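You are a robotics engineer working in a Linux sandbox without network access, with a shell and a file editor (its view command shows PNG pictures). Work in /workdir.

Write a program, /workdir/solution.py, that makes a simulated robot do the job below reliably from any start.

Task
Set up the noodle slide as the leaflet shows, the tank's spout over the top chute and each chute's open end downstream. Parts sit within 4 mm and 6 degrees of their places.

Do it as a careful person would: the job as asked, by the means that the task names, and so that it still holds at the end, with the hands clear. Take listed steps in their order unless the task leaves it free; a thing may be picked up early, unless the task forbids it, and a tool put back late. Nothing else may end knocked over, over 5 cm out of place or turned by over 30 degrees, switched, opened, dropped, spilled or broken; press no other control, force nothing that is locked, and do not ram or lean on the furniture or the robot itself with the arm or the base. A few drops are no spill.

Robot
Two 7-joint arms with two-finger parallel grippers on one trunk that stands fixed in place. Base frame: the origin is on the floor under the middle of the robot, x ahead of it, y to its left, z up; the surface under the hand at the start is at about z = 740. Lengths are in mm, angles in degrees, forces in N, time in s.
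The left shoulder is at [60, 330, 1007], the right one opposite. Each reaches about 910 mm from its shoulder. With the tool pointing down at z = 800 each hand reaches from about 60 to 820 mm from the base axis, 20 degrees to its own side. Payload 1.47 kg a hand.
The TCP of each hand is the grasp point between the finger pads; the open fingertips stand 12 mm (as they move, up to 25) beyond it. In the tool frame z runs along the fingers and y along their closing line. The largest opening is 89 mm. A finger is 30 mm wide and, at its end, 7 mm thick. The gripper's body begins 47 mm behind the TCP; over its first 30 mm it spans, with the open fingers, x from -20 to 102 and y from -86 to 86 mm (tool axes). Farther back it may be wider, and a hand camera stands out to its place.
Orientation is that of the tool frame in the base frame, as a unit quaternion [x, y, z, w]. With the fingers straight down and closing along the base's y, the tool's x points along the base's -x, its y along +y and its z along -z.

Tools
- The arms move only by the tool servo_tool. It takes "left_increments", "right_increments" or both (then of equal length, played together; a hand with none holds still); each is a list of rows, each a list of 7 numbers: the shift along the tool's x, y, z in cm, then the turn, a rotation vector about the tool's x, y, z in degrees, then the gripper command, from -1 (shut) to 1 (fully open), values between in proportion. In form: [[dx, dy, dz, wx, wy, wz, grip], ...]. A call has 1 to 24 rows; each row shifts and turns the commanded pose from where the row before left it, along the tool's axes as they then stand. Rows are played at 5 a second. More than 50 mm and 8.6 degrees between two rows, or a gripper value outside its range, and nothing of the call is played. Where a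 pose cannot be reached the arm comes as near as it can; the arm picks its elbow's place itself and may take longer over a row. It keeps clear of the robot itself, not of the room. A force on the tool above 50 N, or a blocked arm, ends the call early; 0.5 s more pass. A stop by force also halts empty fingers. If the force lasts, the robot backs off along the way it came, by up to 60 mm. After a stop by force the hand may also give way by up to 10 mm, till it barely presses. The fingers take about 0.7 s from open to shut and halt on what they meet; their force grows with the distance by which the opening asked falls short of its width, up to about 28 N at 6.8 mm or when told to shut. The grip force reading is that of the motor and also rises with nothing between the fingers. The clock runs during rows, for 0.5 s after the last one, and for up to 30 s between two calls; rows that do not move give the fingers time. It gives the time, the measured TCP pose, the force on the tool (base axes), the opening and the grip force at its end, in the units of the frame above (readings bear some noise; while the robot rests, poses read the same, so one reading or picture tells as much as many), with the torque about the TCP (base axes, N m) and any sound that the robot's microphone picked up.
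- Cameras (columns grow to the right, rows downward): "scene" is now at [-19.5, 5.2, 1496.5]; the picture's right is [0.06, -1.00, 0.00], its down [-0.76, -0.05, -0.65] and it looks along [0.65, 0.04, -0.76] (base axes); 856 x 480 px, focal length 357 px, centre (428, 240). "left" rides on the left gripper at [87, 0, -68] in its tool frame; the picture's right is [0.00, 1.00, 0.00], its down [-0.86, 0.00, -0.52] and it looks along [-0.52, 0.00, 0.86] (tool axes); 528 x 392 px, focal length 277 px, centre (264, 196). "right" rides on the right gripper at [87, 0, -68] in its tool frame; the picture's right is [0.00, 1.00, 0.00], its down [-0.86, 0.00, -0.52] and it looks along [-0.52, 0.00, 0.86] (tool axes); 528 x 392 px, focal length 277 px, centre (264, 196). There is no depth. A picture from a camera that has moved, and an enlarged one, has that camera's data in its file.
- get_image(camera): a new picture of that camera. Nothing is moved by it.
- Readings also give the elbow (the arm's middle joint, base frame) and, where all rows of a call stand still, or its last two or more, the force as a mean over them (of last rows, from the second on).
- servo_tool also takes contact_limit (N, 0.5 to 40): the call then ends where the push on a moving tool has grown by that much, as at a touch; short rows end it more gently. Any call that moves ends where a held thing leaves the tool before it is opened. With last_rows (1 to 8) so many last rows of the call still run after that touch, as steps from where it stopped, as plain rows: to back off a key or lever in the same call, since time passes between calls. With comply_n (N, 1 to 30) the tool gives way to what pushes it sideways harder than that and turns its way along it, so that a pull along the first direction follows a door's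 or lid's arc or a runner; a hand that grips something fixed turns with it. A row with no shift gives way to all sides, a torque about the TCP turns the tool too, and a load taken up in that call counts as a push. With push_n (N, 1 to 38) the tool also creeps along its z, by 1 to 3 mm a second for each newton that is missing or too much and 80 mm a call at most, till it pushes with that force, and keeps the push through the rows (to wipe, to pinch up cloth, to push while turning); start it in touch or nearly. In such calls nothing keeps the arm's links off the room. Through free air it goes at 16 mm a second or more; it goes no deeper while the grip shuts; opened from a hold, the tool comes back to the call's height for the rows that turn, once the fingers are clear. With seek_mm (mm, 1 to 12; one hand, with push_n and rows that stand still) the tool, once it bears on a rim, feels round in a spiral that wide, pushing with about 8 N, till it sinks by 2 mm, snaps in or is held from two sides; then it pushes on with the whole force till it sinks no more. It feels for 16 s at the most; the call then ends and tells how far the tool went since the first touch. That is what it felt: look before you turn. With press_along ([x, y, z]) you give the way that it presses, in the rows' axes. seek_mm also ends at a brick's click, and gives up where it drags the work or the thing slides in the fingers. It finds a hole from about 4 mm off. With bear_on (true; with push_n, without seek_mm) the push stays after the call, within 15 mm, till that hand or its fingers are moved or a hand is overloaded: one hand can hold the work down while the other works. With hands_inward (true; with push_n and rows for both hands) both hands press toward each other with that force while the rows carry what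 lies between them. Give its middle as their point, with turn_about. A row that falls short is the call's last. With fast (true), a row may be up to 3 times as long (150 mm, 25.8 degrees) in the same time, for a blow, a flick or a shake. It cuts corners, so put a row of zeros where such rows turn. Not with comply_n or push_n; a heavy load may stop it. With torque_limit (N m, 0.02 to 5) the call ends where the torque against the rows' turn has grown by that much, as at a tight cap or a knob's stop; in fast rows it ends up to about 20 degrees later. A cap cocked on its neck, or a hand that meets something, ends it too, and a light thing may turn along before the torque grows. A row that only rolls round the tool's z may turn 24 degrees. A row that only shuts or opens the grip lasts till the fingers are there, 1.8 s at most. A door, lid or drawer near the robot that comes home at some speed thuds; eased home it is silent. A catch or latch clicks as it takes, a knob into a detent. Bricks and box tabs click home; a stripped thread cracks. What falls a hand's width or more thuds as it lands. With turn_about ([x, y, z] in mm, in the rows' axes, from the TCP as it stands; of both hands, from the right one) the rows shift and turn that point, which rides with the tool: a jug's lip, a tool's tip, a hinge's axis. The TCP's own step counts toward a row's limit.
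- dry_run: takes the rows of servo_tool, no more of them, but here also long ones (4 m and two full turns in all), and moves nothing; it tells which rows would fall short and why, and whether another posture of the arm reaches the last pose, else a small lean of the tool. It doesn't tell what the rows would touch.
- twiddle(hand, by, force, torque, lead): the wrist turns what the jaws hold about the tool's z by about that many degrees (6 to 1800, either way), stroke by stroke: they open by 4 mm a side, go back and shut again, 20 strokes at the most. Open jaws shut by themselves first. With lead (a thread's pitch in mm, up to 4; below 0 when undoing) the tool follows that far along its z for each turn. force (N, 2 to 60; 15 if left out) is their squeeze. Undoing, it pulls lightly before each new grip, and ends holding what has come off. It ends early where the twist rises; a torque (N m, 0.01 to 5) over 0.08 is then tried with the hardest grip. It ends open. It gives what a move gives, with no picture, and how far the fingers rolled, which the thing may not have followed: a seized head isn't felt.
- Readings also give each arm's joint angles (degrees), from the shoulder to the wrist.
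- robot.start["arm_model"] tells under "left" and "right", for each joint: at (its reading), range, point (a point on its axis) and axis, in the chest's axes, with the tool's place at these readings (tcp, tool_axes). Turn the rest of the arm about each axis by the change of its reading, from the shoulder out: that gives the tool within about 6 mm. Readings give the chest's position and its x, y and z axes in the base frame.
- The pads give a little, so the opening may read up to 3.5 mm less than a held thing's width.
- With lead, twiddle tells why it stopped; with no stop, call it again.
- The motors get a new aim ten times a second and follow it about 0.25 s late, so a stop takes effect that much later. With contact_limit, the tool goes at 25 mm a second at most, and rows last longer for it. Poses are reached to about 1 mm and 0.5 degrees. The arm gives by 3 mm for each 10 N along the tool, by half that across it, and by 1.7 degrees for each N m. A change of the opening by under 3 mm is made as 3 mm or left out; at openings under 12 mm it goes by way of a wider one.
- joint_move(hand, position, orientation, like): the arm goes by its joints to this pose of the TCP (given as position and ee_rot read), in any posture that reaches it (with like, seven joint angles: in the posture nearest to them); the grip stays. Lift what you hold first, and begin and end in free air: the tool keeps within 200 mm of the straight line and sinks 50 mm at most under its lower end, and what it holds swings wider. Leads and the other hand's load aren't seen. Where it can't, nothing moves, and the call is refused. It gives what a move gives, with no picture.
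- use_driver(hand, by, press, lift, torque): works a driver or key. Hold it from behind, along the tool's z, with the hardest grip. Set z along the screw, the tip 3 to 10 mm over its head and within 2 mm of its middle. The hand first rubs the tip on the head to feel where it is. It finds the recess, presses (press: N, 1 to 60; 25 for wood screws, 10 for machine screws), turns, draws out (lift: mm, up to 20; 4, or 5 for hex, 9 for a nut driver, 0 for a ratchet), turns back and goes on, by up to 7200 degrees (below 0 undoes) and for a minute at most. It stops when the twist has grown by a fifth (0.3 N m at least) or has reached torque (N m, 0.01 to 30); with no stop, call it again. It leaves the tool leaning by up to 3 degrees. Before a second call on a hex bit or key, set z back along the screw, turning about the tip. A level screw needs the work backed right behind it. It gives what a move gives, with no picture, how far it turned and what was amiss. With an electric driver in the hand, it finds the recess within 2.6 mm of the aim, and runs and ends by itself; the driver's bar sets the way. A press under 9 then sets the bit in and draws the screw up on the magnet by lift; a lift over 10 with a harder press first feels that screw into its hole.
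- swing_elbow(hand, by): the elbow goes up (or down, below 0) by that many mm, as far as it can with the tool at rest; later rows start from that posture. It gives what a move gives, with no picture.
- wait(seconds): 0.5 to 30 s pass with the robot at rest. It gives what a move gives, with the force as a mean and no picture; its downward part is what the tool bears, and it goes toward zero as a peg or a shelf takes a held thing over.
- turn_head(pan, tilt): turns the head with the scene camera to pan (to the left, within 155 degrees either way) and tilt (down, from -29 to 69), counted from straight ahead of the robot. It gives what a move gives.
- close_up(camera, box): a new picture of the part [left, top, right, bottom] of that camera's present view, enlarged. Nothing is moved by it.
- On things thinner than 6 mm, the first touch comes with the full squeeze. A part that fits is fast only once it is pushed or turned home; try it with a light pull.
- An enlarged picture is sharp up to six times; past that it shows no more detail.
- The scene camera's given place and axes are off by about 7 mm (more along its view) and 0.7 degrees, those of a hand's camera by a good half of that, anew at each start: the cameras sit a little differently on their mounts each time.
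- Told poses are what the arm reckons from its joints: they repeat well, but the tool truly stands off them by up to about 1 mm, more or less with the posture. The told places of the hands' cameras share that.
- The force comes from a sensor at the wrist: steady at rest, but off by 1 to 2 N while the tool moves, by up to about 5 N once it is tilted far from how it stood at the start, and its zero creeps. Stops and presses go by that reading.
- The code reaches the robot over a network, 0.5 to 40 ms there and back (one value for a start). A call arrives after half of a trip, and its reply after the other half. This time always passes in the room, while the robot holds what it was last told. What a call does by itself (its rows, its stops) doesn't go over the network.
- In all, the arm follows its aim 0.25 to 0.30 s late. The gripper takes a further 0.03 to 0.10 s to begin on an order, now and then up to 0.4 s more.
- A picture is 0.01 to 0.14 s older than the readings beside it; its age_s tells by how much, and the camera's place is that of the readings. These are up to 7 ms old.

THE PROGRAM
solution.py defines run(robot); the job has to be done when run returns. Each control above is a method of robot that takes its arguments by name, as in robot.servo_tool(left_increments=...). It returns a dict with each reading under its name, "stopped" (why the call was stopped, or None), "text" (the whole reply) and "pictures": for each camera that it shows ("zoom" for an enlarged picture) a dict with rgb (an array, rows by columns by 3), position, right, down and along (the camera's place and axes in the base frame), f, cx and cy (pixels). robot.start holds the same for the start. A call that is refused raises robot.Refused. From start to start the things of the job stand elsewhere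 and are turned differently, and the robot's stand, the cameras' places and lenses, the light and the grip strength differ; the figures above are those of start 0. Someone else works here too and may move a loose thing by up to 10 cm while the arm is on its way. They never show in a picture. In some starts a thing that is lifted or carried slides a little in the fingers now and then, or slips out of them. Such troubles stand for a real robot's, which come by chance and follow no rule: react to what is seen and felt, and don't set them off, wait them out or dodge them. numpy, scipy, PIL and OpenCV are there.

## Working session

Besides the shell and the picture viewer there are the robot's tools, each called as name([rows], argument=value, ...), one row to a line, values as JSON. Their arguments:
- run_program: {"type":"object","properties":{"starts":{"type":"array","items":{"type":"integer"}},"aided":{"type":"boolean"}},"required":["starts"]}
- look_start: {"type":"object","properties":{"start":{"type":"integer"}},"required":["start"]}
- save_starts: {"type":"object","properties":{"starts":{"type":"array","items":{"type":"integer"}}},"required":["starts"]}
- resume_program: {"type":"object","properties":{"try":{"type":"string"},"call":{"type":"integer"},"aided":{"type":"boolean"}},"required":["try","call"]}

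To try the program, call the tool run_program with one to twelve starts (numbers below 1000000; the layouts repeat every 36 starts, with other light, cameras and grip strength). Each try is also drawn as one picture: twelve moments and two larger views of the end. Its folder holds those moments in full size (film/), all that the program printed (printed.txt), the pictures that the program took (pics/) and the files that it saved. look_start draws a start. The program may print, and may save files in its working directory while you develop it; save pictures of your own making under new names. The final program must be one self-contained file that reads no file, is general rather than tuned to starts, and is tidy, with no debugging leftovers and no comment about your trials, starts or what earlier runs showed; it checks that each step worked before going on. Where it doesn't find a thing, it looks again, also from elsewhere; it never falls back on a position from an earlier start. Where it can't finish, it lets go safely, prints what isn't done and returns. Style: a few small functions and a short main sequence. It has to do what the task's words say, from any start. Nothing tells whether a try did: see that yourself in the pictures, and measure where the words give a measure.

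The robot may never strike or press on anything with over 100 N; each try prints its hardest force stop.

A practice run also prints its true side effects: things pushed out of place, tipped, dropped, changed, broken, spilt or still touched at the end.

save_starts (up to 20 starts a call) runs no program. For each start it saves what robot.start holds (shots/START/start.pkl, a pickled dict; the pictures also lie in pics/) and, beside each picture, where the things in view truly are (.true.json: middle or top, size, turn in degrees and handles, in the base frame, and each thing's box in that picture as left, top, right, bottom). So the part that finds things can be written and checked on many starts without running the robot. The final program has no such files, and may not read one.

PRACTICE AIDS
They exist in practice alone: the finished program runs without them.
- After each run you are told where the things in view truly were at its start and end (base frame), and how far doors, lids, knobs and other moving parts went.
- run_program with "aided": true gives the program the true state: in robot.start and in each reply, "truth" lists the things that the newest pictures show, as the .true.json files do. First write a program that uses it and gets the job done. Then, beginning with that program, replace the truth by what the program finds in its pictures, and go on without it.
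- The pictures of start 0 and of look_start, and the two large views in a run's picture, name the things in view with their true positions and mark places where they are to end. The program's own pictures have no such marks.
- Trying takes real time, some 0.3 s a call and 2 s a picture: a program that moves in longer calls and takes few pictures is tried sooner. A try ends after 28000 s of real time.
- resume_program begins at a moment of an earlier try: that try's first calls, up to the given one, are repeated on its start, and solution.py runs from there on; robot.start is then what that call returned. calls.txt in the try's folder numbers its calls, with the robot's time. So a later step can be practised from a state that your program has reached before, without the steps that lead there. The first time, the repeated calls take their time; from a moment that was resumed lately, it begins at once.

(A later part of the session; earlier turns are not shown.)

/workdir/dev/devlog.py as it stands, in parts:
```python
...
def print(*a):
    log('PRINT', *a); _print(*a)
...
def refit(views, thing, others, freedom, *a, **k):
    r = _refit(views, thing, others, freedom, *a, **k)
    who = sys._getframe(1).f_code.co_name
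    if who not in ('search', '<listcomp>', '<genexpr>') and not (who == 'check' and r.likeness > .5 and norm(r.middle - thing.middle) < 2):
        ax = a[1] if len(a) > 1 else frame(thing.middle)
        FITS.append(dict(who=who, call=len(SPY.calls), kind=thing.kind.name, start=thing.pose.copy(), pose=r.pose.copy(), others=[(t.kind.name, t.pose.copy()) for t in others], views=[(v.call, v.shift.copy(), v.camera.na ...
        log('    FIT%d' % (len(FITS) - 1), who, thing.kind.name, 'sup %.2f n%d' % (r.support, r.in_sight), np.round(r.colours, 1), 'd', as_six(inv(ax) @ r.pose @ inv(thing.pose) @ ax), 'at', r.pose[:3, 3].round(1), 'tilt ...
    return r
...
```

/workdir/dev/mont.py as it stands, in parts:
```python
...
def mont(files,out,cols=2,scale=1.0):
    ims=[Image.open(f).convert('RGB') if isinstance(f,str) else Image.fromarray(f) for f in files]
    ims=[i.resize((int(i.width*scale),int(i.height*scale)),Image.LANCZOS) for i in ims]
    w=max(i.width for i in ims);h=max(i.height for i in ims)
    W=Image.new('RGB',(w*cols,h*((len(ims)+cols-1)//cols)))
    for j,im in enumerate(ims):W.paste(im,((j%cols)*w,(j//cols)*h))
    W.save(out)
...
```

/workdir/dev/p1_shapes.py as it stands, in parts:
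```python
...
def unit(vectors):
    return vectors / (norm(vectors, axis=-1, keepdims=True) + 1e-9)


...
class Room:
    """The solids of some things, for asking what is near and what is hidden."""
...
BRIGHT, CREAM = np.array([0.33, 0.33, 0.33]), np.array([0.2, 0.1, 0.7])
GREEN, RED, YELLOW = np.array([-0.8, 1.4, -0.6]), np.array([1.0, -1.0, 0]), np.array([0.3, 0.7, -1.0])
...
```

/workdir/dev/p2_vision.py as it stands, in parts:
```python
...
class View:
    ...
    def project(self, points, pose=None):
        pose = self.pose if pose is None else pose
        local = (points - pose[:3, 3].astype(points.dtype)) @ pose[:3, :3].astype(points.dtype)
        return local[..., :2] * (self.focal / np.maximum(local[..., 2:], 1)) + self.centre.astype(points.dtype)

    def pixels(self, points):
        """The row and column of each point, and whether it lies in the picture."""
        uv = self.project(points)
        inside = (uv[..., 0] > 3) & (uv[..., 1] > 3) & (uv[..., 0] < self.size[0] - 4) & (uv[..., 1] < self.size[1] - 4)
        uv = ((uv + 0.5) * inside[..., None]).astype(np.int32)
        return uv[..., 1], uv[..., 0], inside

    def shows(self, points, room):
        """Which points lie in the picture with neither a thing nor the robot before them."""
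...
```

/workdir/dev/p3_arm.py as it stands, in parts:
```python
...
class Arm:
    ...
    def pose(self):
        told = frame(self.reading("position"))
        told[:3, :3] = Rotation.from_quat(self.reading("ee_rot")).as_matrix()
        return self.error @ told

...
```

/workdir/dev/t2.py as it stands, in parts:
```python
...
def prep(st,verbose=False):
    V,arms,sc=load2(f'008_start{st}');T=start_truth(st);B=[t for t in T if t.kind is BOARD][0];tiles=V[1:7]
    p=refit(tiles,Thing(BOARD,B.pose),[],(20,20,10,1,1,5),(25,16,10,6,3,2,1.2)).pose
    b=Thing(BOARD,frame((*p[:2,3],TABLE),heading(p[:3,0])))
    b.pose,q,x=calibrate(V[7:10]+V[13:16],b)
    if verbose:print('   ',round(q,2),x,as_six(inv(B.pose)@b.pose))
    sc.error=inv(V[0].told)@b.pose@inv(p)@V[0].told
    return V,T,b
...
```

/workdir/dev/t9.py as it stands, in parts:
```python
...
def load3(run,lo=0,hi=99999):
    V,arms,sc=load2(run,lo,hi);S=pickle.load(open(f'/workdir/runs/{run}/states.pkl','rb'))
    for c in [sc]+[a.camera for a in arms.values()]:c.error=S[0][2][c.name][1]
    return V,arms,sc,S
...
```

```bash
cd /workdir; awk '/MOVE short post/{f=1} f' runs/010_start1/log.txt | grep -v "get_image\|close_up\| wait \|both_views" | sed -e 's/ q \[[^]]*\]//' -e "s/bamboo //g" | cut -c1-330 | sed -n 1,150p | awk '!/^  c/ || /contact|seek|stop|left the/' | head -110
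```

```text
MOVE short post right cost 4 sink 18 [  18.  704. -198.   -3.   12.    0.] [ 499.3 -102.9  746. ] cpu 42
    FIT follow_thing short post sup 0.83 n94 [1. 1.] d [-0.05 -0.68  0.22  0.    0.    0.  ] at [ 732.5 -116.1  740. ] tilt 0.0
  c180 t=246.3 servo n=8 r [730.8, -116.9, 808.3] F [0.3, 0.2, 0.1] w 42.0 {'contact_limit': 6}   
    FIT follow_thing short post sup 0.69 n94 [0.5 1. ] d [-0.07 -0.36 -0.59  0.    0.    0.  ] at [ 732.4 -116.5  739.4] tilt 0.0
      T [('short post', (733.0, -116.0, 784.0), -69.0, 0)]
      T [('short post', (734.0, -116.0, 816.0), -69.0, 0)]
    FIT measure_load short post sup 0.48 n161 [0.3 0.8] d [-0.44  1.77 -0.14  0.22 -1.05  0.06] at [ 731.5 -118.   771.1] tilt 1.0
    FIT measure_load short post sup 0.34 n163 [0.3 0.8] d [-5.97 -0.   -1.9  -0.69  0.63 -0.13] at [ 727.9 -118.4  761.7] tilt 1.0
    FIT measure_load short post sup 0.50 n158 [0.3 0.8] d [-0.48  1.77 -0.13  0.17 -8.01  0.21] at [ 731.5 -118.   771.1] tilt 1.0
    FIT measure_load short post sup 0.37 n158 [0.2 0.8] d [-2.35 -0.23 -4.68 -3.14  2.6  -0.19] at [ 742.3 -117.9  766.5] tilt 10.2
    FIT measure_load short post sup 0.49 n158 [0.3 0.8] d [-0.42  1.83 -0.14  0.28  5.94 -0.07] at [ 731.5 -118.   771.1] tilt 1.0
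    FIT measure_load short post sup 0.36 n157 [0.3 0.8] d [-6.36 -0.36 -0.26 -0.72  6.24 -0.36] at [ 727.1 -118.4  760. ] tilt 1.1
    FIT measure_load short post sup 0.50 n156 [0.3 0.8] d [ -0.51   1.78  -0.12   0.19 -15.97   0.25] at [ 731.5 -118.   771.1] tilt 0.9
    FIT measure_load short post sup 0.37 n155 [0.2 0.8] d [-1.16 -0.11 -4.62 -3.05 -5.31  0.08] at [ 742.2 -117.9  766.8] tilt 10.2
    FIT measure_load short post sup 0.51 n158 [0.3 0.8] d [-0.3   1.87 -0.17  0.38 13.83 -0.18] at [ 731.5 -118.   771.1] tilt 1.1
    FIT measure_load short post sup 0.26 n156 [0.3 0.8] d [ 2.54 -1.17 -5.05  1.08 -4.24  0.38] at [ 710.4 -119.2  769.9] tilt 19.2
    FIT measure_load short post sup 0.22 n152 [0.3 0.4] d [ 3.12  1.09 -0.59  3.68  2.31 -0.77] at [ 765.4 -103.8  781. ] tilt 27.6
    FIT measure_load short post sup 0.38 n152 [0.2 0.8] d [ -0.13   0.35  -3.09  -2.43 -14.31  -0.02] at [ 743.1 -117.2  766. ] tilt 11.0
    FIT measure_load short post sup 0.28 n151 [0.3 0.7] d [-1.27 -0.31  3.22  3.55 -5.24  3.05] at [ 696.6 -119.5  776.5] tilt 30.5
    FIT measure_load short post sup 0.26 n155 [0.3 0.7] d [ 1.11 -0.2  -5.53  0.64 -7.26  2.  ] at [ 694.6 -123.6  776.6] tilt 32.2
    FIT measure_load short post sup 0.18 n141 [0.1 0.3] d [-3.52 -1.64 -1.32 -0.35  7.25  0.06] at [ 776.3 -103.2  793.5] tilt 45.3
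    FIT measure_load short post sup 0.28 n144 [0.3 0.9] d [  0.4    0.19  -1.02  -2.56 -24.48   0.69] at [ 745.6 -116.6  765.5] tilt 13.8
    FIT measure_load short post sup 0.34 n103 [0.3 0.8] d [ 0.15 -0.3   3.49  3.4  15.24  3.26] at [ 706.  -117.   772.6] tilt 23.1
    FIT measure_load short post sup 0.33 n108 [0.2 0.8] d [-0.74  0.13 -6.22  3.41 15.83  3.32] at [ 706.4 -116.7  772.1] tilt 22.6
      T [('short post', (733.0, -116.0, 876.0), -69.0, 0)]
      T [('short post', (500.0, -101.0, 877.0), -52.0, 1)]
      T [('short post', (500.0, -100.0, 817.0), -51.0, 1)]
      T [('short post', (500.0, -101.0, 817.0), -51.0, 1)]
    FIT measure_load short post sup 0.44 n141 [0.2 0.4] d [ 0.99  0.26 -1.3  -0.14  1.82 -0.05] at [501.7 -99.8 773.1] tilt 2.0
    FIT measure_load short post sup 0.41 n118 [0.1 0.3] d [-2.86 -1.08 -5.   -1.31  3.56 -0.33] at [ 500.3 -101.1  766.1] tilt 4.0
    FIT measure_load short post sup 0.44 n142 [0.2 0.4] d [ 0.86  0.25 -1.15 -0.14 -4.97  0.12] at [501.8 -99.7 773. ] tilt 2.2
    FIT measure_load short post sup 0.34 n138 [0.2 0.3] d [-2.18 -1.63 -3.95 -1.77  0.21 -0.17] at [504.3 -98.5 765.7] tilt 7.6
    FIT measure_load short post sup 0.44 n142 [0.2 0.4] d [ 0.98  0.35 -1.29  0.03  8.76 -0.12] at [501.6 -99.8 773.1] tilt 1.9
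    FIT measure_load short post sup 0.31 n132 [0.2 0.3] d [-4.14 -1.44 -3.07  0.5   8.38 -0.17] at [ 496.6 -100.1  763.7] tilt 1.6
    FIT measure_load short post sup 0.46 n135 [0.2 0.4] d [  0.82   0.36  -1.1    0.03 -12.56  -0.32] at [502.2 -99.4 772.9] tilt 2.6
    FIT measure_load short post sup 0.33 n133 [0.1 0.3] d [-0.25 -0.6  -4.95 -0.89 -7.78 -0.06] at [504.5 -98.2 767.2] tilt 7.4
    FIT measure_load short post sup 0.45 n132 [0.2 0.4] d [ 1.17  0.55 -1.59  0.21 16.37  0.06] at [501.3 -99.9 773.4] tilt 1.5
    FIT measure_load short post sup 0.30 n134 [0.2 0.3] d [ 1.76 -0.47 -3.3  -0.76 11.7  -0.44] at [ 498.6 -102.1  765.4] tilt 3.3
    FIT measure_load short post sup 0.18 n123 [0.2 0. ] d [ 2.78  0.85 -1.22 -1.11 -0.23  0.21] at [526.7 -85.8 780.4] tilt 24.9
    FIT measure_load short post sup 0.31 n132 [0.1 0.3] d [  1.16  -0.45  -4.14  -0.98 -17.37   0.11] at [505.  -98.2 767.1] tilt 7.9
    FIT measure_load short post sup 0.20 n130 [0.2 0.1] d [ -3.46  -0.34   2.91  -1.3  -16.5   -0.89] at [ 458.5 -128.8  784.6] tilt 41.4
    FIT measure_load short post sup 0.23 n110 [0.2 0.5] d [ 1.67 -1.43 -6.09  1.93  7.53  1.17] at [ 480.2 -107.6  770.7] tilt 17.4
    FIT measure_load short post sup 0.15 n109 [0. 0.] d [ 0.42 -0.99  0.83 -3.35 -0.75  1.46] at [536.6 -80.9 786.1] tilt 37.6
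    FIT measure_load short post sup 0.21 n120 [0.2 0.1] d [  3.52  -1.16  -3.53  -0.38 -17.58   0.27] at [518.8 -87.6 771.1] tilt 20.6
    FIT measure_load short post sup 0.20 n79 [0.3 0.2] d [ 0.36 -0.95  2.72  0.81 11.45  0.7 ] at [ 472.3 -115.5  775.7] tilt 26.4
    FIT measure_load short post sup 0.19 n93 [0.3 0.4] d [-0.03 -0.5  -6.26  2.59 17.64  2.17] at [ 477.1 -109.   772. ] tilt 20.5
PRINT the short post is not seen in the hand
      T [('short post', (501.0, -101.0, 837.0), -51.0, 1)]
      T [('short post', (391.0, -119.0, 837.0), -54.0, 1)]
      T [('short post', (391.0, -119.0, 793.0), -54.0, 1)]
    FIT measure_load short post sup 0.57 n119 [0.1 0.9] d [ 3.53  0.41 -3.74  0.02 -0.99 -0.02] at [ 391.2 -119.2  753.1] tilt 1.1
    FIT measure_load short post sup 0.52 n128 [0.1 0.8] d [  3.98   0.57 -11.29   0.13  -0.1    0.03] at [ 391.1 -119.3  750.5] tilt 0.3
    FIT measure_load short post sup 0.54 n117 [0.1 0.7] d [ 2.46  0.49 -2.37  0.18 -7.44 -0.43] at [ 391.2 -119.2  751.5] tilt 0.6
    FIT measure_load short post sup 0.48 n132 [0.1 0.8] d [ 3.74  0.59 -9.64  0.19 -5.58 -0.23] at [ 392.  -118.8  749. ] tilt 1.3
    FIT measure_load short post sup 0.54 n122 [0.1 0.8] d [ 3.65  0.37 -3.83 -0.05  5.92  0.11] at [ 391.2 -119.3  753.2] tilt 1.2
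    FIT measure_load short post sup 0.33 n128 [0.1 0.8] d [ 2.46  0.55 -3.55  0.27  4.68  0.17] at [ 389.5 -119.9  742.7] tilt 2.5
    FIT measure_load short post sup 0.53 n107 [0.1 0.8] d [  1.01   0.6   -0.85   0.22 -15.03  -0.22] at [ 390.7 -119.5  749.7] tilt 0.3
    FIT measure_load short post sup 0.48 n123 [0.2 0.8] d [  4.25   0.59  -8.54   0.21 -12.72  -0.62] at [ 392.5 -118.5  748.3] tilt 2.1
    FIT measure_load short post sup 0.57 n116 [0.1 0.9] d [ 3.76  0.26 -3.79 -0.18 13.83  0.17] at [ 391.2 -119.3  753.2] tilt 1.3
    FIT measure_load short post sup 0.33 n126 [0.1 0.8] d [ 1.46  0.57 -4.08  0.28 11.91  0.14] at [ 388.9 -120.3  743.2] tilt 3.3
    FIT measure_load short post sup 0.53 n98 [0.1 0.7] d [  2.63   0.4   -2.59  -0.01 -25.59   0.04] at [ 391.1 -119.3  751.7] tilt 0.7
    FIT measure_load short post sup 0.44 n110 [0.1 0.8] d [  2.53   0.28  -4.95  -0.39 -19.25  -0.48] at [ 394.6 -117.8  745.1] tilt 5.6
    FIT measure_load short post sup 0.22 n117 [0.1 0.2] d [ -1.22  -0.98   1.39  -1.45 -16.45  -1.74] at [ 349.9 -145.   763.9] tilt 41.7
    FIT measure_load short post sup 0.21 n91 [0.  0.3] d [ 2.48  0.04 -6.09 -0.32 -5.19 -0.25] at [ 359.9 -137.8  754.2] tilt 30.4
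    FIT measure_load short post sup 0.40 n96 [0.2 0.6] d [ -5.98  -0.95  -4.37  -1.19 -30.83   0.25] at [ 391.7 -119.1  752.3] tilt 7.1
    FIT measure_load short post sup 0.35 n102 [0.1 0.8] d [  4.48   0.03  -3.75  -0.71 -31.97   0.16] at [ 395.1 -117.7  745.3] tilt 5.9
    FIT measure_load short post sup 0.16 n68 [0.1 0.2] d [-1.02  0.41  2.19  0.09 -0.61  0.13] at [ 351.7 -142.2  760.9] tilt 38.8
    FIT measure_load short post sup 0.15 n80 [0.1 0.3] d [ 0.84 -0.65 -7.    0.68  4.7   0.55] at [ 355.7 -137.4  756.6] tilt 33.5
      T [('short post', (390.0, -120.0, 789.0), -54.0, 2)]
      T [('short post', (389.0, -120.0, 788.0), -54.0, 2)]
    FIT measure_load short post sup 0.59 n115 [0.1 0.8] d [-0.34  0.09  0.05  0.31 -0.04  0.09] at [ 389.9 -119.4  747.4] tilt 0.3
    FIT measure_load short post sup 0.55 n119 [0.1 0.8] d [ 1.07 -0.05 -8.46  0.11  0.27  0.03] at [ 389.6 -119.6  746. ] tilt 0.4
    FIT measure_load short post sup 0.58 n107 [0.1 0.8] d [-0.4   0.01  0.15  0.26 -7.02 -0.12] at [ 389.9 -119.4  747.3] tilt 0.2
    FIT measure_load short post sup 0.57 n116 [0.1 0.8] d [ 2.45  0.04 -8.52  0.21 -6.71 -0.2 ] at [ 389.7 -119.5  746.5] tilt 0.4
    FIT measure_load short post sup 0.59 n113 [0.1 0.8] d [ 0.08 -0.04 -0.44  0.15  6.81  0.25] at [ 390.  -119.3  747.9] tilt 0.2
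    FIT measure_load short post sup 0.38 n118 [0.  0.7] d [ 2.52  0.15 -4.67  0.29  3.55  0.12] at [ 388.4 -120.2  742.6] tilt 3.4
    FIT measure_load short post sup 0.57 n92 [0.1 0.8] d [ -0.49  -0.05   0.27   0.19 -14.98   0.  ] at [ 389.9 -119.4  747.1] tilt 0.2
    FIT measure_load short post sup 0.53 n100 [0.1 0.8] d [  3.39  -0.11  -7.42   0.06 -14.67  -0.01] at [ 389.6 -119.6  745.9] tilt 0.4
    FIT measure_load short post sup 0.59 n112 [0.1 0.7] d [ 0.35 -0.09 -0.65  0.14 14.66  0.23] at [ 390.  -119.3  748.2] tilt 0.3
    FIT measure_load short post sup 0.36 n118 [0.1 0.9] d [ 1.37 -0.35 -1.66 -0.23 10.03 -0.09] at [ 387.7 -120.9  739.5] tilt 4.9
    FIT measure_load short post sup 0.42 n84 [0.2 0.7] d [-13.65  -0.76   2.44  -0.39 -14.38   0.06] at [ 389.6 -119.6  743.7] tilt 10.7
    FIT measure_load short post sup 0.52 n101 [0.1 0.8] d [  4.73  -0.1   -6.38   0.07 -24.62  -0.02] at [ 389.6 -119.6  745.8] tilt 0.5
    FIT measure_load short post sup 0.21 n82 [0.  0.3] d [-4.17 -0.1   3.27 -0.02 -3.92 -0.02] at [ 359.8 -137.1  749.6] tilt 28.8
    FIT measure_load short post sup 0.20 n83 [0.  0.3] d [-3.03  0.01 -4.3  -0.52 -3.9  -0.38] at [ 359.  -138.5  747.3] tilt 28.8
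    FIT measure_load short post sup 0.15 n97 [0.  0.3] d [-2.59  1.33  2.06 -1.21  6.47  0.86] at [ 428.7 -100.7  766.3] tilt 44.6
    FIT measure_load short post sup 0.13 n97 [0.1 0.4] d [ 1.37 -1.3   0.37  1.54 -3.49 -0.51] at [420.8 -97.9 751.1] tilt 34.6
    FIT measure_load short post sup 0.15 n66 [0.1 0.2] d [-5.   -0.11  1.24 -0.01 -0.48 -0.  ] at [ 350.5 -142.4  756.9] tilt 38.4
    FIT measure_load short post sup 0.21 n81 [0.  0.5] d [ 0.79 -0.77  5.03  1.94 12.28  1.59] at [ 367.1 -128.3  737.8] tilt 25.7
      T [('short post', (389.0, -121.0, 788.0), -53.0, 2)]
      T [('short post', (389.0, -121.0, 787.0), -53.0, 2)]
      T [('short post', (389.0, -121.0, 788.0), -53.0, 2)]
  c209 t=270.9 servo n=5 r [386.4, -122.2, 809.3] F [-0.1, 0.1, 0.0] w 23.6 {'contact_limit': 5} stopped in row 4 (right hand): the force on the tool changed by as much as was asked; the   
      T [('short post', (390.0, -120.0, 784.0), -54.0, 2)]
      T [('short post', (389.0, -121.0, 788.0), -54.0, 2)]
      T [('short post', (390.0, -121.0, 788.0), -54.0, 2)]
    FIT measure_load short post sup 0.54 n116 [0.1 0.8] d [ 0.14  0.07 -0.41 -0.07 -0.14 -0.01] at [ 390.6 -120.1  748.1] tilt 0.4
    FIT measure_load short post sup 0.52 n119 [0.1 0.7] d [ 1.16  0.04 -8.31 -0.23  0.44 -0.02] at [ 390.4 -120.3  746.1] tilt 0.7
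    FIT measure_load short post sup 0.55 n108 [0.1 0.8] d [-0.78  0.01  0.8  -0.11 -6.8  -0.29] at [ 390.4 -120.2  746.7] tilt 0.6
    FIT measure_load short post sup 0.51 n117 [0.1 0.7] d [ 2.06  0.11 -7.73 -0.11 -6.46 -0.36] at [ 390.3 -120.3  745.8] tilt 0.8
    FIT measure_load short post sup 0.55 n115 [0.1 0.7] d [ 0.5   0.09 -0.8  -0.11  6.65  0.21] at [ 390.6 -120.1  748.6] tilt 0.5
    FIT measure_load short post sup 0.43 n116 [0.  0.7] d [ 4.17  0.26 -5.82 -0.08  3.22  0.02] at [ 389.8 -120.7  744.3] tilt 3.8
    FIT measure_load short post sup 0.52 n94 [0.1 0.8] d [ -0.17   0.1   -0.03  -0.04 -14.99   0.02] at [ 390.5 -120.1  747.7] tilt 0.4
    FIT measure_load short post sup 0.49 n100 [0.1 0.7] d [  3.48   0.01  -7.31  -0.24 -14.53  -0.02] at [ 390.3 -120.3  746. ] tilt 0.8
    FIT measure_load short post sup 0.58 n113 [0.1 0.7] d [ 0.64  0.12 -0.92 -0.11 14.52  0.34] at [ 390.5 -120.1  748.7] tilt 0.6
    FIT measure_load short post sup 0.42 n115 [0.  0.8] d [ 5.34 -0.47 -5.89 -0.6   9.35 -0.46] at [ 389.9 -120.7  744.8] tilt 5.7
    FIT measure_load short post sup 0.33 n89 [0.2 0.7] d [-10.92  -0.13  -0.03  -0.24 -15.14   0.09] at [ 391.1 -119.8  746.6] tilt 9.9
    FIT measure_load short post sup 0.49 n97 [0.1 0.7] d [  4.93  -0.07  -6.43  -0.32 -24.47  -0.02] at [ 390.4 -120.3  746.1] tilt 0.9
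    FIT measure_load short post sup 0.21 n82 [0.  0.3] d [-4.72 -0.05  3.81 -0.17 -3.67 -0.15] at [ 360.3 -137.9  749. ] tilt 28.7
    FIT measure_load short post sup 0.21 n82 [0.  0.2] d [-3.13  0.01 -4.27 -0.17 -3.6  -0.09] at [ 359.4 -138.3  747.2] tilt 28.6
    FIT measure_load short post sup 0.13 n98 [0.  0.4] d [-3.65  1.46  1.01 -1.39 -0.56  0.92] at [ 422.6 -104.7  761.5] tilt 37.5
```

```bash
cd /workdir/dev; grep -E "MOVE|PRINT|seek|contact_limit': 5" ../runs/010_start1/log.txt | sed -e 's/ q \[[^]]*\]//' | cut -c1-420 | sed -n '9,40p'; cat > t16.py <<'E'
from t9 import *
V,arms,sc,S=load3('010_start1',175,470)
out=[];n=0
for v,w in zip(V,V[1:]):
    if v.camera.name!='scene' and w.camera.name=='scene' and w.call==v.call+1 and v.reply[v.camera.name+'_gripper_width']<26:
        n+=1;print(v.call,end=' ')
        if n in (1,2,9,13,14,17):
            out+=[np.clip(cv2.resize(v.rgb[20:392,132:396],None,fx=1.8,fy=1.8,interpolation=cv2.INTER_CUBIC),0,255).astype(np.uint8),np.clip(cv2.resize(w.rgb[:,258:598],None,fx=1.39,fy=1.39),0,255).astype(np.uint8)]
mont(out,'/workdir/pics/m.png',4)
E
python3 t16.py
```

```text
MOVE short post right cost 4 sink 18 [  18.  704. -198.   -3.   12.    0.] [ 499.3 -102.9  746. ] cpu 42
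PRINT the short post is not seen in the hand
  c209 t=270.9 servo n=5 r [386.4, -122.2, 809.3] F [-0.1, 0.1, 0.0] w 23.6 {'contact_limit': 5} stopped in row 4 (right hand): the force on the tool changed by as much as was asked; the   
  c217 t=277.3 servo n=5 r [386.7, -122.7, 809.3] F [0.1, -0.1, 0.2] w 23.6 {'contact_limit': 5} stopped in row 4 (right hand): the force on the tool changed by as much as was asked; the   
  c225 t=283.8 servo n=5 r [385.7, -123.0, 809.5] F [-0.4, 0.5, -0.3] w 23.6 {'contact_limit': 5} stopped in row 4 (right hand): the force on the tool changed by as much as was asked; the   
  c233 t=290.1 servo n=5 r [386.7, -123.0, 809.2] F [-0.2, 0.1, 0.2] w 23.6 {'contact_limit': 5} stopped in row 4 (right hand): the force on the tool changed by as much as was asked; the   
MOVE short post right cost 0 sink 18 [  32.  391. -198.   -2.   -0.    0.] [ 499.3 -102.9  746. ] cpu 50
  c295 t=350.2 servo n=12 r [499.8, -103.6, 814.7] F [2.7, 0.2, 0.5] w 23.6 {'contact_limit': 5} stopped in row 12 (right hand): the force on the tool changed by as much as was asked; the  
MOVE longest post right cost 16 sink 18 [ -5. 639. -62.   5.  25.   0.] [613.4 161.7 746. ] cpu 55
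  c330 t=387.9 servo n=12 r [610.8, 160.8, 962.6] F [-0.4, 0.3, 0.5] w 24.0 {'contact_limit': 5} stopped in row 7 (right hand): the force on the tool changed by as much as was asked; the   
  c331 t=405.0 servo n=1 r [610.7, 164.0, 962.0] F [-0.2, -1.5, 8.8] w 24.0 {'push_n': 8, 'seek_mm': 3, 'press_along': [-0.43632788325455274, -0.01572322983729214, 0.899650353380737]}   TEXT t: 405.0 left_position: [229.5, 680.2, 1150.4] left_ee_rot: [0.849, 0.529, -0.002, 0.001] left_ft_force: [-0.2, 0.2, 0.5] left_mean force: [-0.21, 0.19, 0.23] left_torque: [-0.02, -0.04, 0.01] left_gripper_width: 88.7 left_grasp_
PRINT the right arm fell short
  c348 t=418.7 servo n=5 r [706.3, 80.0, 938.5] F [0.2, 0.2, 1.0] w 24.0 {'contact_limit': 5} stopped in row 5 (right hand): the force on the tool changed by as much as was asked; the   
  c356 t=425.2 servo n=5 r [706.4, 79.5, 938.5] F [0.3, 0.1, 0.6] w 24.0 {'contact_limit': 5} stopped in row 5 (right hand): the force on the tool changed by as much as was asked; the   
  c364 t=431.7 servo n=5 r [706.2, 80.3, 938.3] F [0.5, 0.3, 0.6] w 24.0 {'contact_limit': 5} stopped in row 5 (right hand): the force on the tool changed by as much as was asked; the   
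  c372 t=438.4 servo n=5 r [705.9, 79.8, 938.2] F [0.2, 0.7, 0.3] w 24.0 {'contact_limit': 5} stopped in row 5 (right hand): the force on the tool changed by as much as was asked; the   
MOVE longest post left cost 15 sink 18 [-21. 695. -68.   6.  12.   0.] [613.4 161.7 746. ] cpu 60
  c412 t=488.4 servo n=12 l [612.3, 162.2, 944.7] F [-0.1, 1.1, 2.8] w 24.0 {'contact_limit': 5}   
MOVE medium post right cost 9 sink 18 [  -8.  595. -148.  -52.   -0.    0.] [ 615.2 -123.5  746. ] cpu 63
  c443 t=529.4 servo n=12 r [615.6, -122.2, 859.9] F [0.1, -0.2, 3.1] w 23.6 {'contact_limit': 5}   
MOVE medium post right cost 6 sink 18 [  -4.  590. -148.    4.   -0.    0.] [ 545.3 -126.1  746. ] cpu 65
PRINT the medium post is not where it was
MOVE medium post right cost 6 sink 18 [  -4.  590. -148.    4.   -0.    0.] [ 545.3 -126.1  746. ] cpu 68
PRINT the medium post is not where it was
MOVE medium post right cost 6 sink 18 [  -4.  590. -148.    4.   -0.    0.] [ 545.3 -126.1  746. ] cpu 70
PRINT the medium post is not where it was
PRINT Not in place: short post, medium post, long post, long post, long chute, short chute, long chute, tank, lid
186 192 198 204 212 220 228 260 266 272 278 284 290 313 319 325 337 343 351 359 367 401 407 432 438 
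```

View /workdir/pics/m.png

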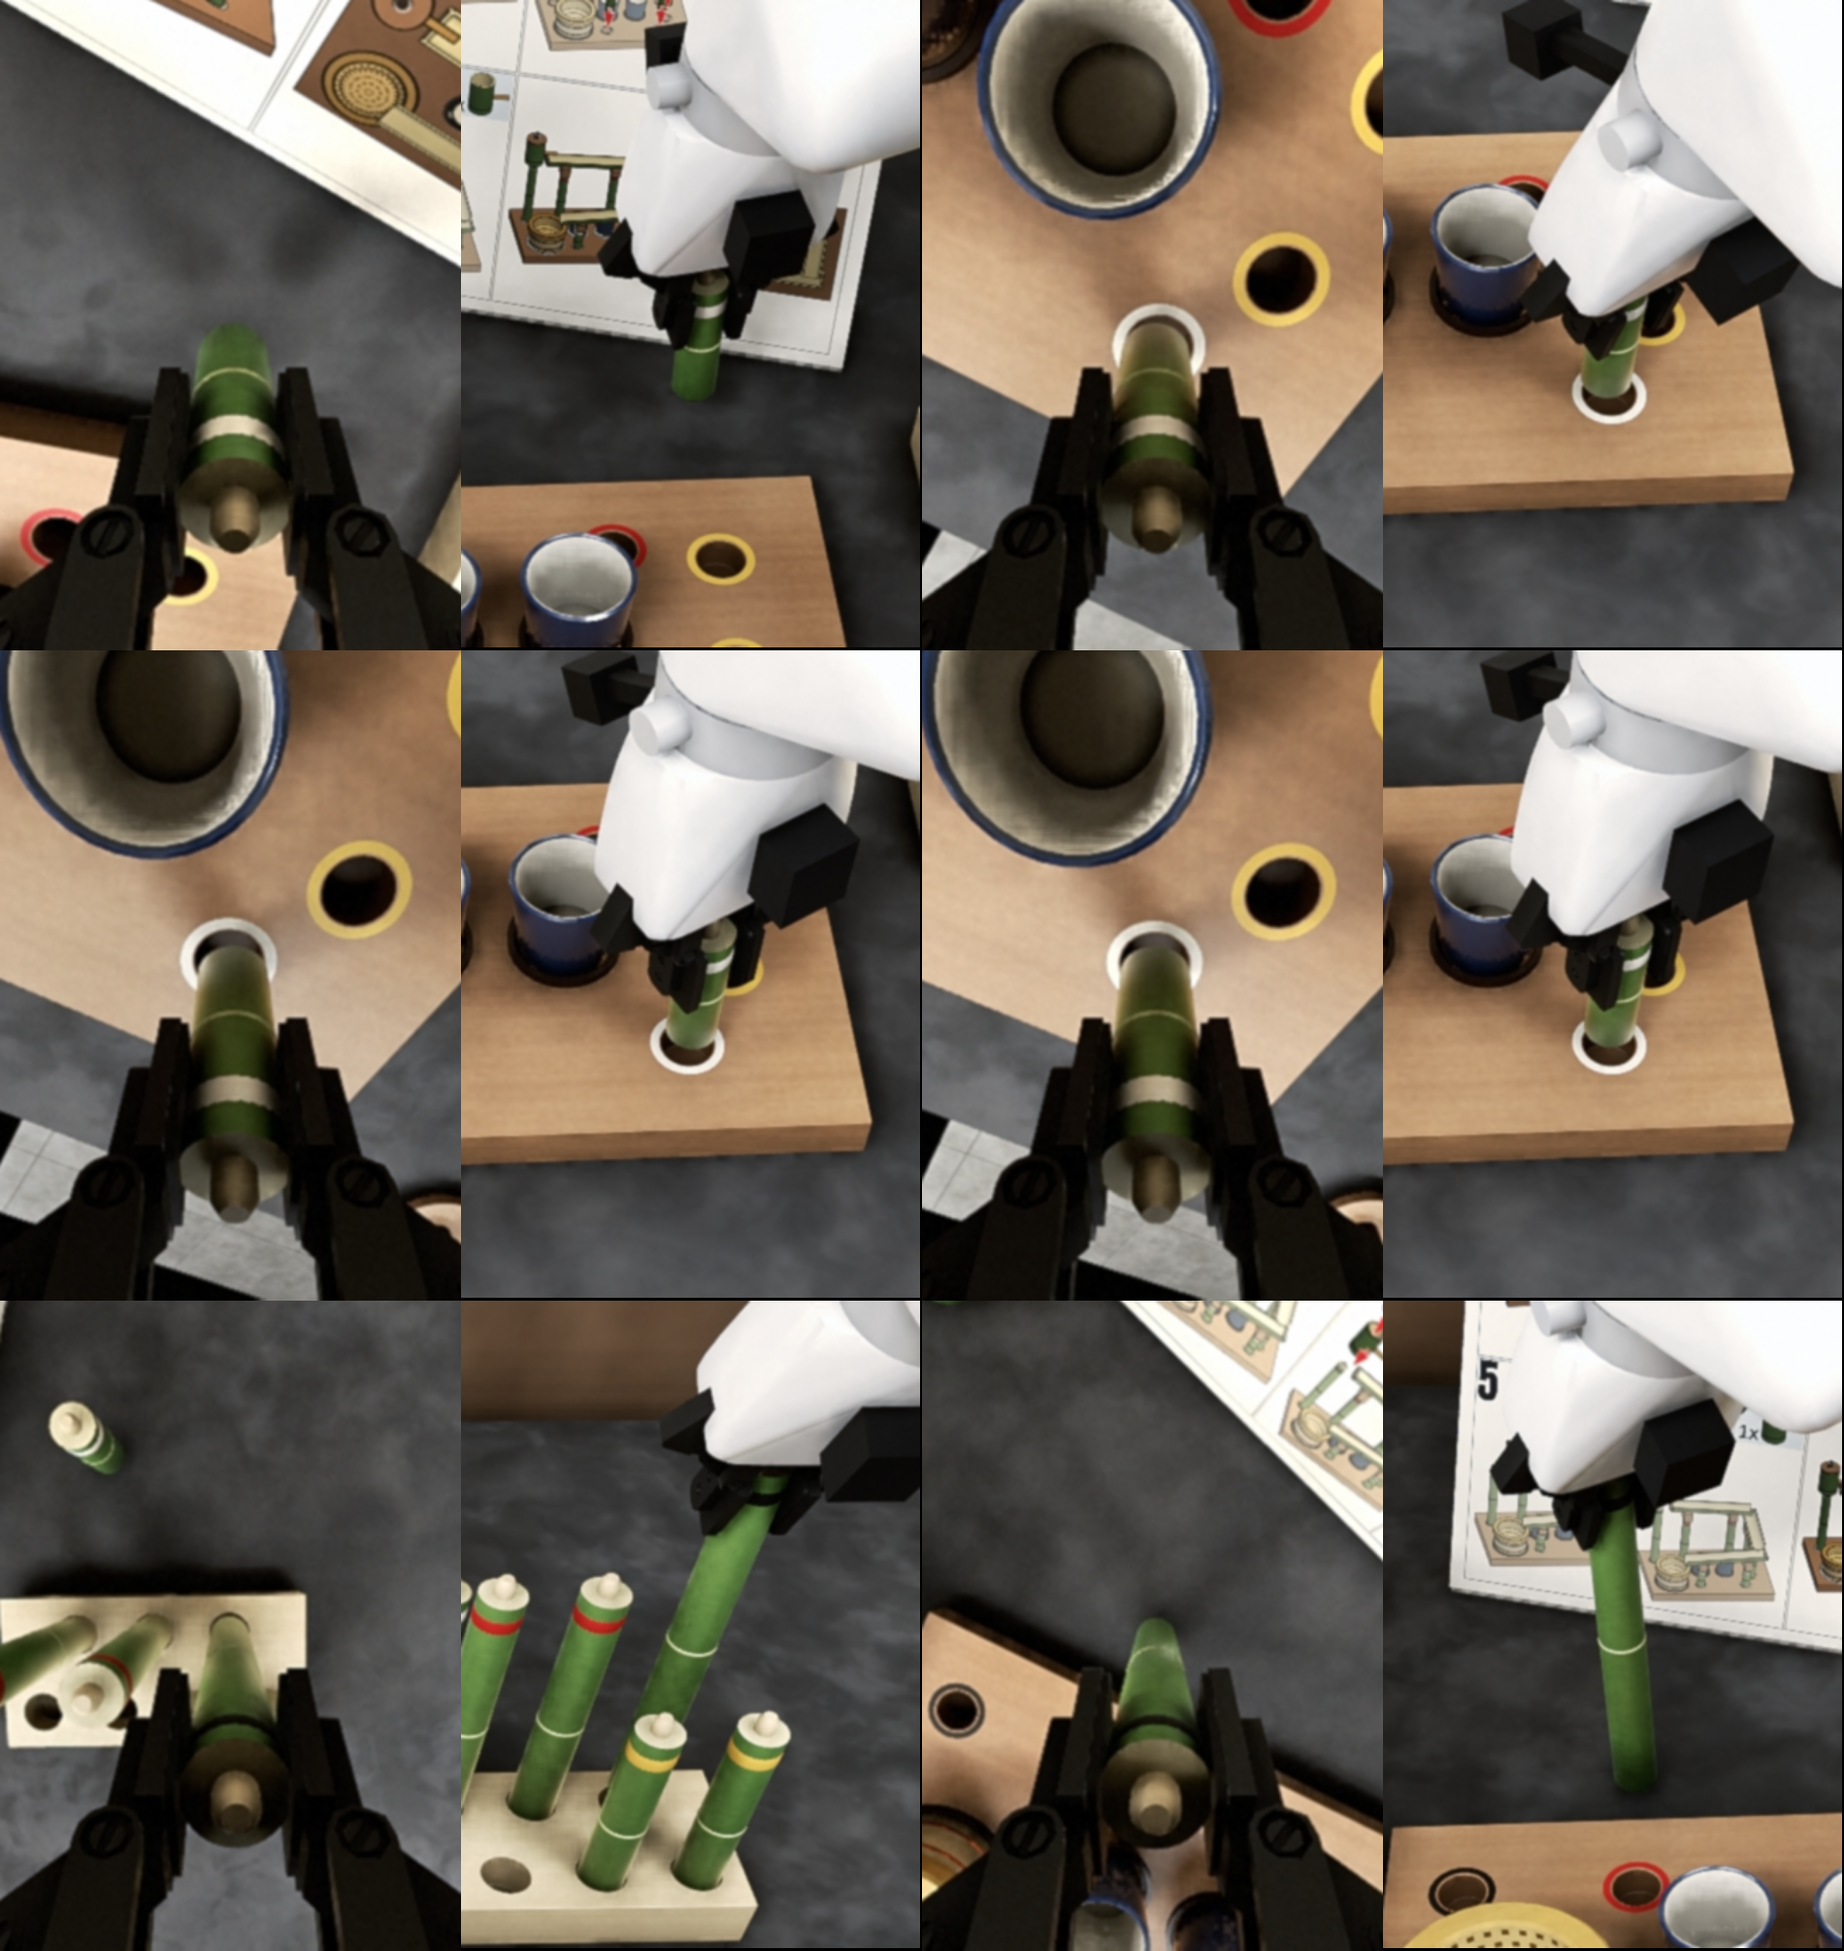

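```bash
cd /workdir/dev; cat > t17.py <<'E'
from t2 import *
import collections
prof=collections.defaultdict(list)
for st in (0,1,2,4,5,6,7,9):
    V,T,b=prep(st)
    for t in T:
        if 'post' not in t.kind.name:continue
        oth=[o for o in T if o is not t]
        for v in V[1:7]:
            if not v.pixels(t.middle)[2]:continue
            r=refit([v],t,oth,(3,3,0,0,0,0),(3,2,1.2))
            if r.support<.7:continue
            L=t.kind.height-8.5;z=np.arange(0,L+10,.5);out=unit((v.pose[:3,3]-r.middle)*(1,1,0))
            P=r.pose[:3,3]+12*out+z[:,None]*np.eye(3)[2];uv=v.project(P).astype(np.float32)
            c=cv2.remap(v.rgb,uv[None,:,0],uv[None,:,1],cv2.INTER_LINEAR)[0];c[~v.shows(P+out,Room(oth))]=np.nan
            prof[t.kind.name].append(c)
for k,p in prof.items():
    m=np.nanmedian(p,axis=0);z=np.arange(len(m))*.5;L=z[-1]-9.5;c=m@CREAM
    i=np.nanargmax(np.where((z>25)&(z<L-25),c,0));w=c[i-8:i+9]-np.nanmedian(c[i-20:i+20])
    g=np.gradient(m@GREEN);top=z>L-22
    print(k,len(p),'L',L,'node',(z[i-8:i+9]*w).sum()/w.sum(),w.round(),'\n   top',[(float(a-L),b_.round().tolist()) for a,b_ in zip(z[top][::4],m[top][::4])])
E
python3 t17.py 2>/dev/null | cut -c1-700
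```

```text
short post 15 L 79.0 node 40.35497466171663 [-8. -8. -5.  3. 17. 35. 57. 76. 89. 83. 71. 50. 32. 16.  5. -2. -2.] 
   top [(-21.5, [75.0, 108.0, 49.0]), (-19.5, [77.0, 108.0, 52.0]), (-17.5, [90.0, 113.0, 67.0]), (-15.5, [173.0, 182.0, 155.0]), (-13.5, [237.0, 233.0, 219.0]), (-11.5, [246.0, 240.0, 229.0]), (-9.5, [224.0, 228.0, 208.0]), (-7.5, [132.0, 149.0, 114.0]), (-5.5, [85.0, 115.0, 61.0]), (-3.5, [85.0, 116.0, 58.0]), (-1.5, [111.0, 133.0, 81.0]), (0.5, [210.0, 214.0, 177.0]), (2.5, [243.0, 237.0, 210.0]), (4.5, [240.0, 230.0, 204.0]), (6.5, [224.0, 212.0, 183.0]), (8.5, [224.0, 210.0, 178.0])]
long post 22 L 167.0 node 83.80735658514186 [-3. -2. -0.  4. 15. 29. 46. 66. 83. 80. 73. 54. 30. 12.  4. -0. -1.] 
   top [(-21.5, [97.0, 135.0, 66.0]), (-19.5, [100.0, 135.0, 67.0]), (-17.5, [120.0, 127.0, 67.0]), (-15.5, [150.0, 77.0, 42.0]), (-13.5, [179.0, 41.0, 29.0]), (-11.5, [188.0, 44.0, 33.0]), (-9.5, [170.0, 87.0, 51.0]), (-7.5, [130.0, 133.0, 69.0]), (-5.5, [105.0, 141.0, 69.0]), (-3.5, [104.0, 140.0, 71.0]), (-1.5, [139.0, 163.0, 107.0]), (0.5, [228.0, 230.0, 194.0]), (2.5, [244.0, 235.0, 209.0]), (4.5, [240.0, 229.0, 202.0]), (6.5, [227.0, 216.0, 186.0]), (8.5, [234.0, 219.0, 189.0])]
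longest post 12 L 209.0 node nan [ nan  nan  nan  nan  nan  nan  nan  nan 153. 137. 121.  96.  68.  43.  22.   5.   5.] 
   top [(-21.5, [104.0, 144.0, 72.0]), (-19.5, [102.0, 142.0, 71.0]), (-17.5, [105.0, 142.0, 76.0]), (-15.5, [62.0, 85.0, 43.0]), (-13.5, [15.0, 18.0, 7.0]), (-11.5, [18.0, 17.0, 10.0]), (-9.5, [40.0, 52.0, 24.0]), (-7.5, [106.0, 141.0, 80.0]), (-5.5, [107.0, 148.0, 74.0]), (-3.5, [108.0, 149.0, 75.0]), (-1.5, [126.0, 156.0, 97.0]), (0.5, [226.0, 232.0, 197.0]), (2.5, [249.0, 242.0, 216.0]), (4.5, [241.0, 230.0, 202.0]), (6.5, [226.0, 214.0, 186.0]), (8.5, [234.0, 221.0, 192.0])]
medium post 11 L 123.0 node 61.48283715795911 [-0.  0.  4. 12. 21. 37. 58. 77. 84. 83. 62. 42. 23.  7.  4. -1. -3.] 
   top [(-21.5, [77.0, 107.0, 49.0]), (-19.5, [77.0, 107.0, 49.0]), (-17.5, [87.0, 106.0, 42.0]), (-15.5, [154.0, 145.0, 63.0]), (-13.5, [203.0, 172.0, 74.0]), (-11.5, [212.0, 181.0, 78.0]), (-9.5, [202.0, 180.0, 88.0]), (-7.5, [119.0, 125.0, 50.0]), (-5.5, [84.0, 112.0, 48.0]), (-3.5, [86.0, 118.0, 57.0]), (-1.5, [107.0, 130.0, 81.0]), (0.5, [210.0, 213.0, 178.0]), (2.5, [243.0, 234.0, 204.0]), (4.5, [240.0, 229.0, 201.0]), (6.5, [221.0, 208.0, 175.0]), (8.5, [209.0, 197.0, 163.0])]
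```

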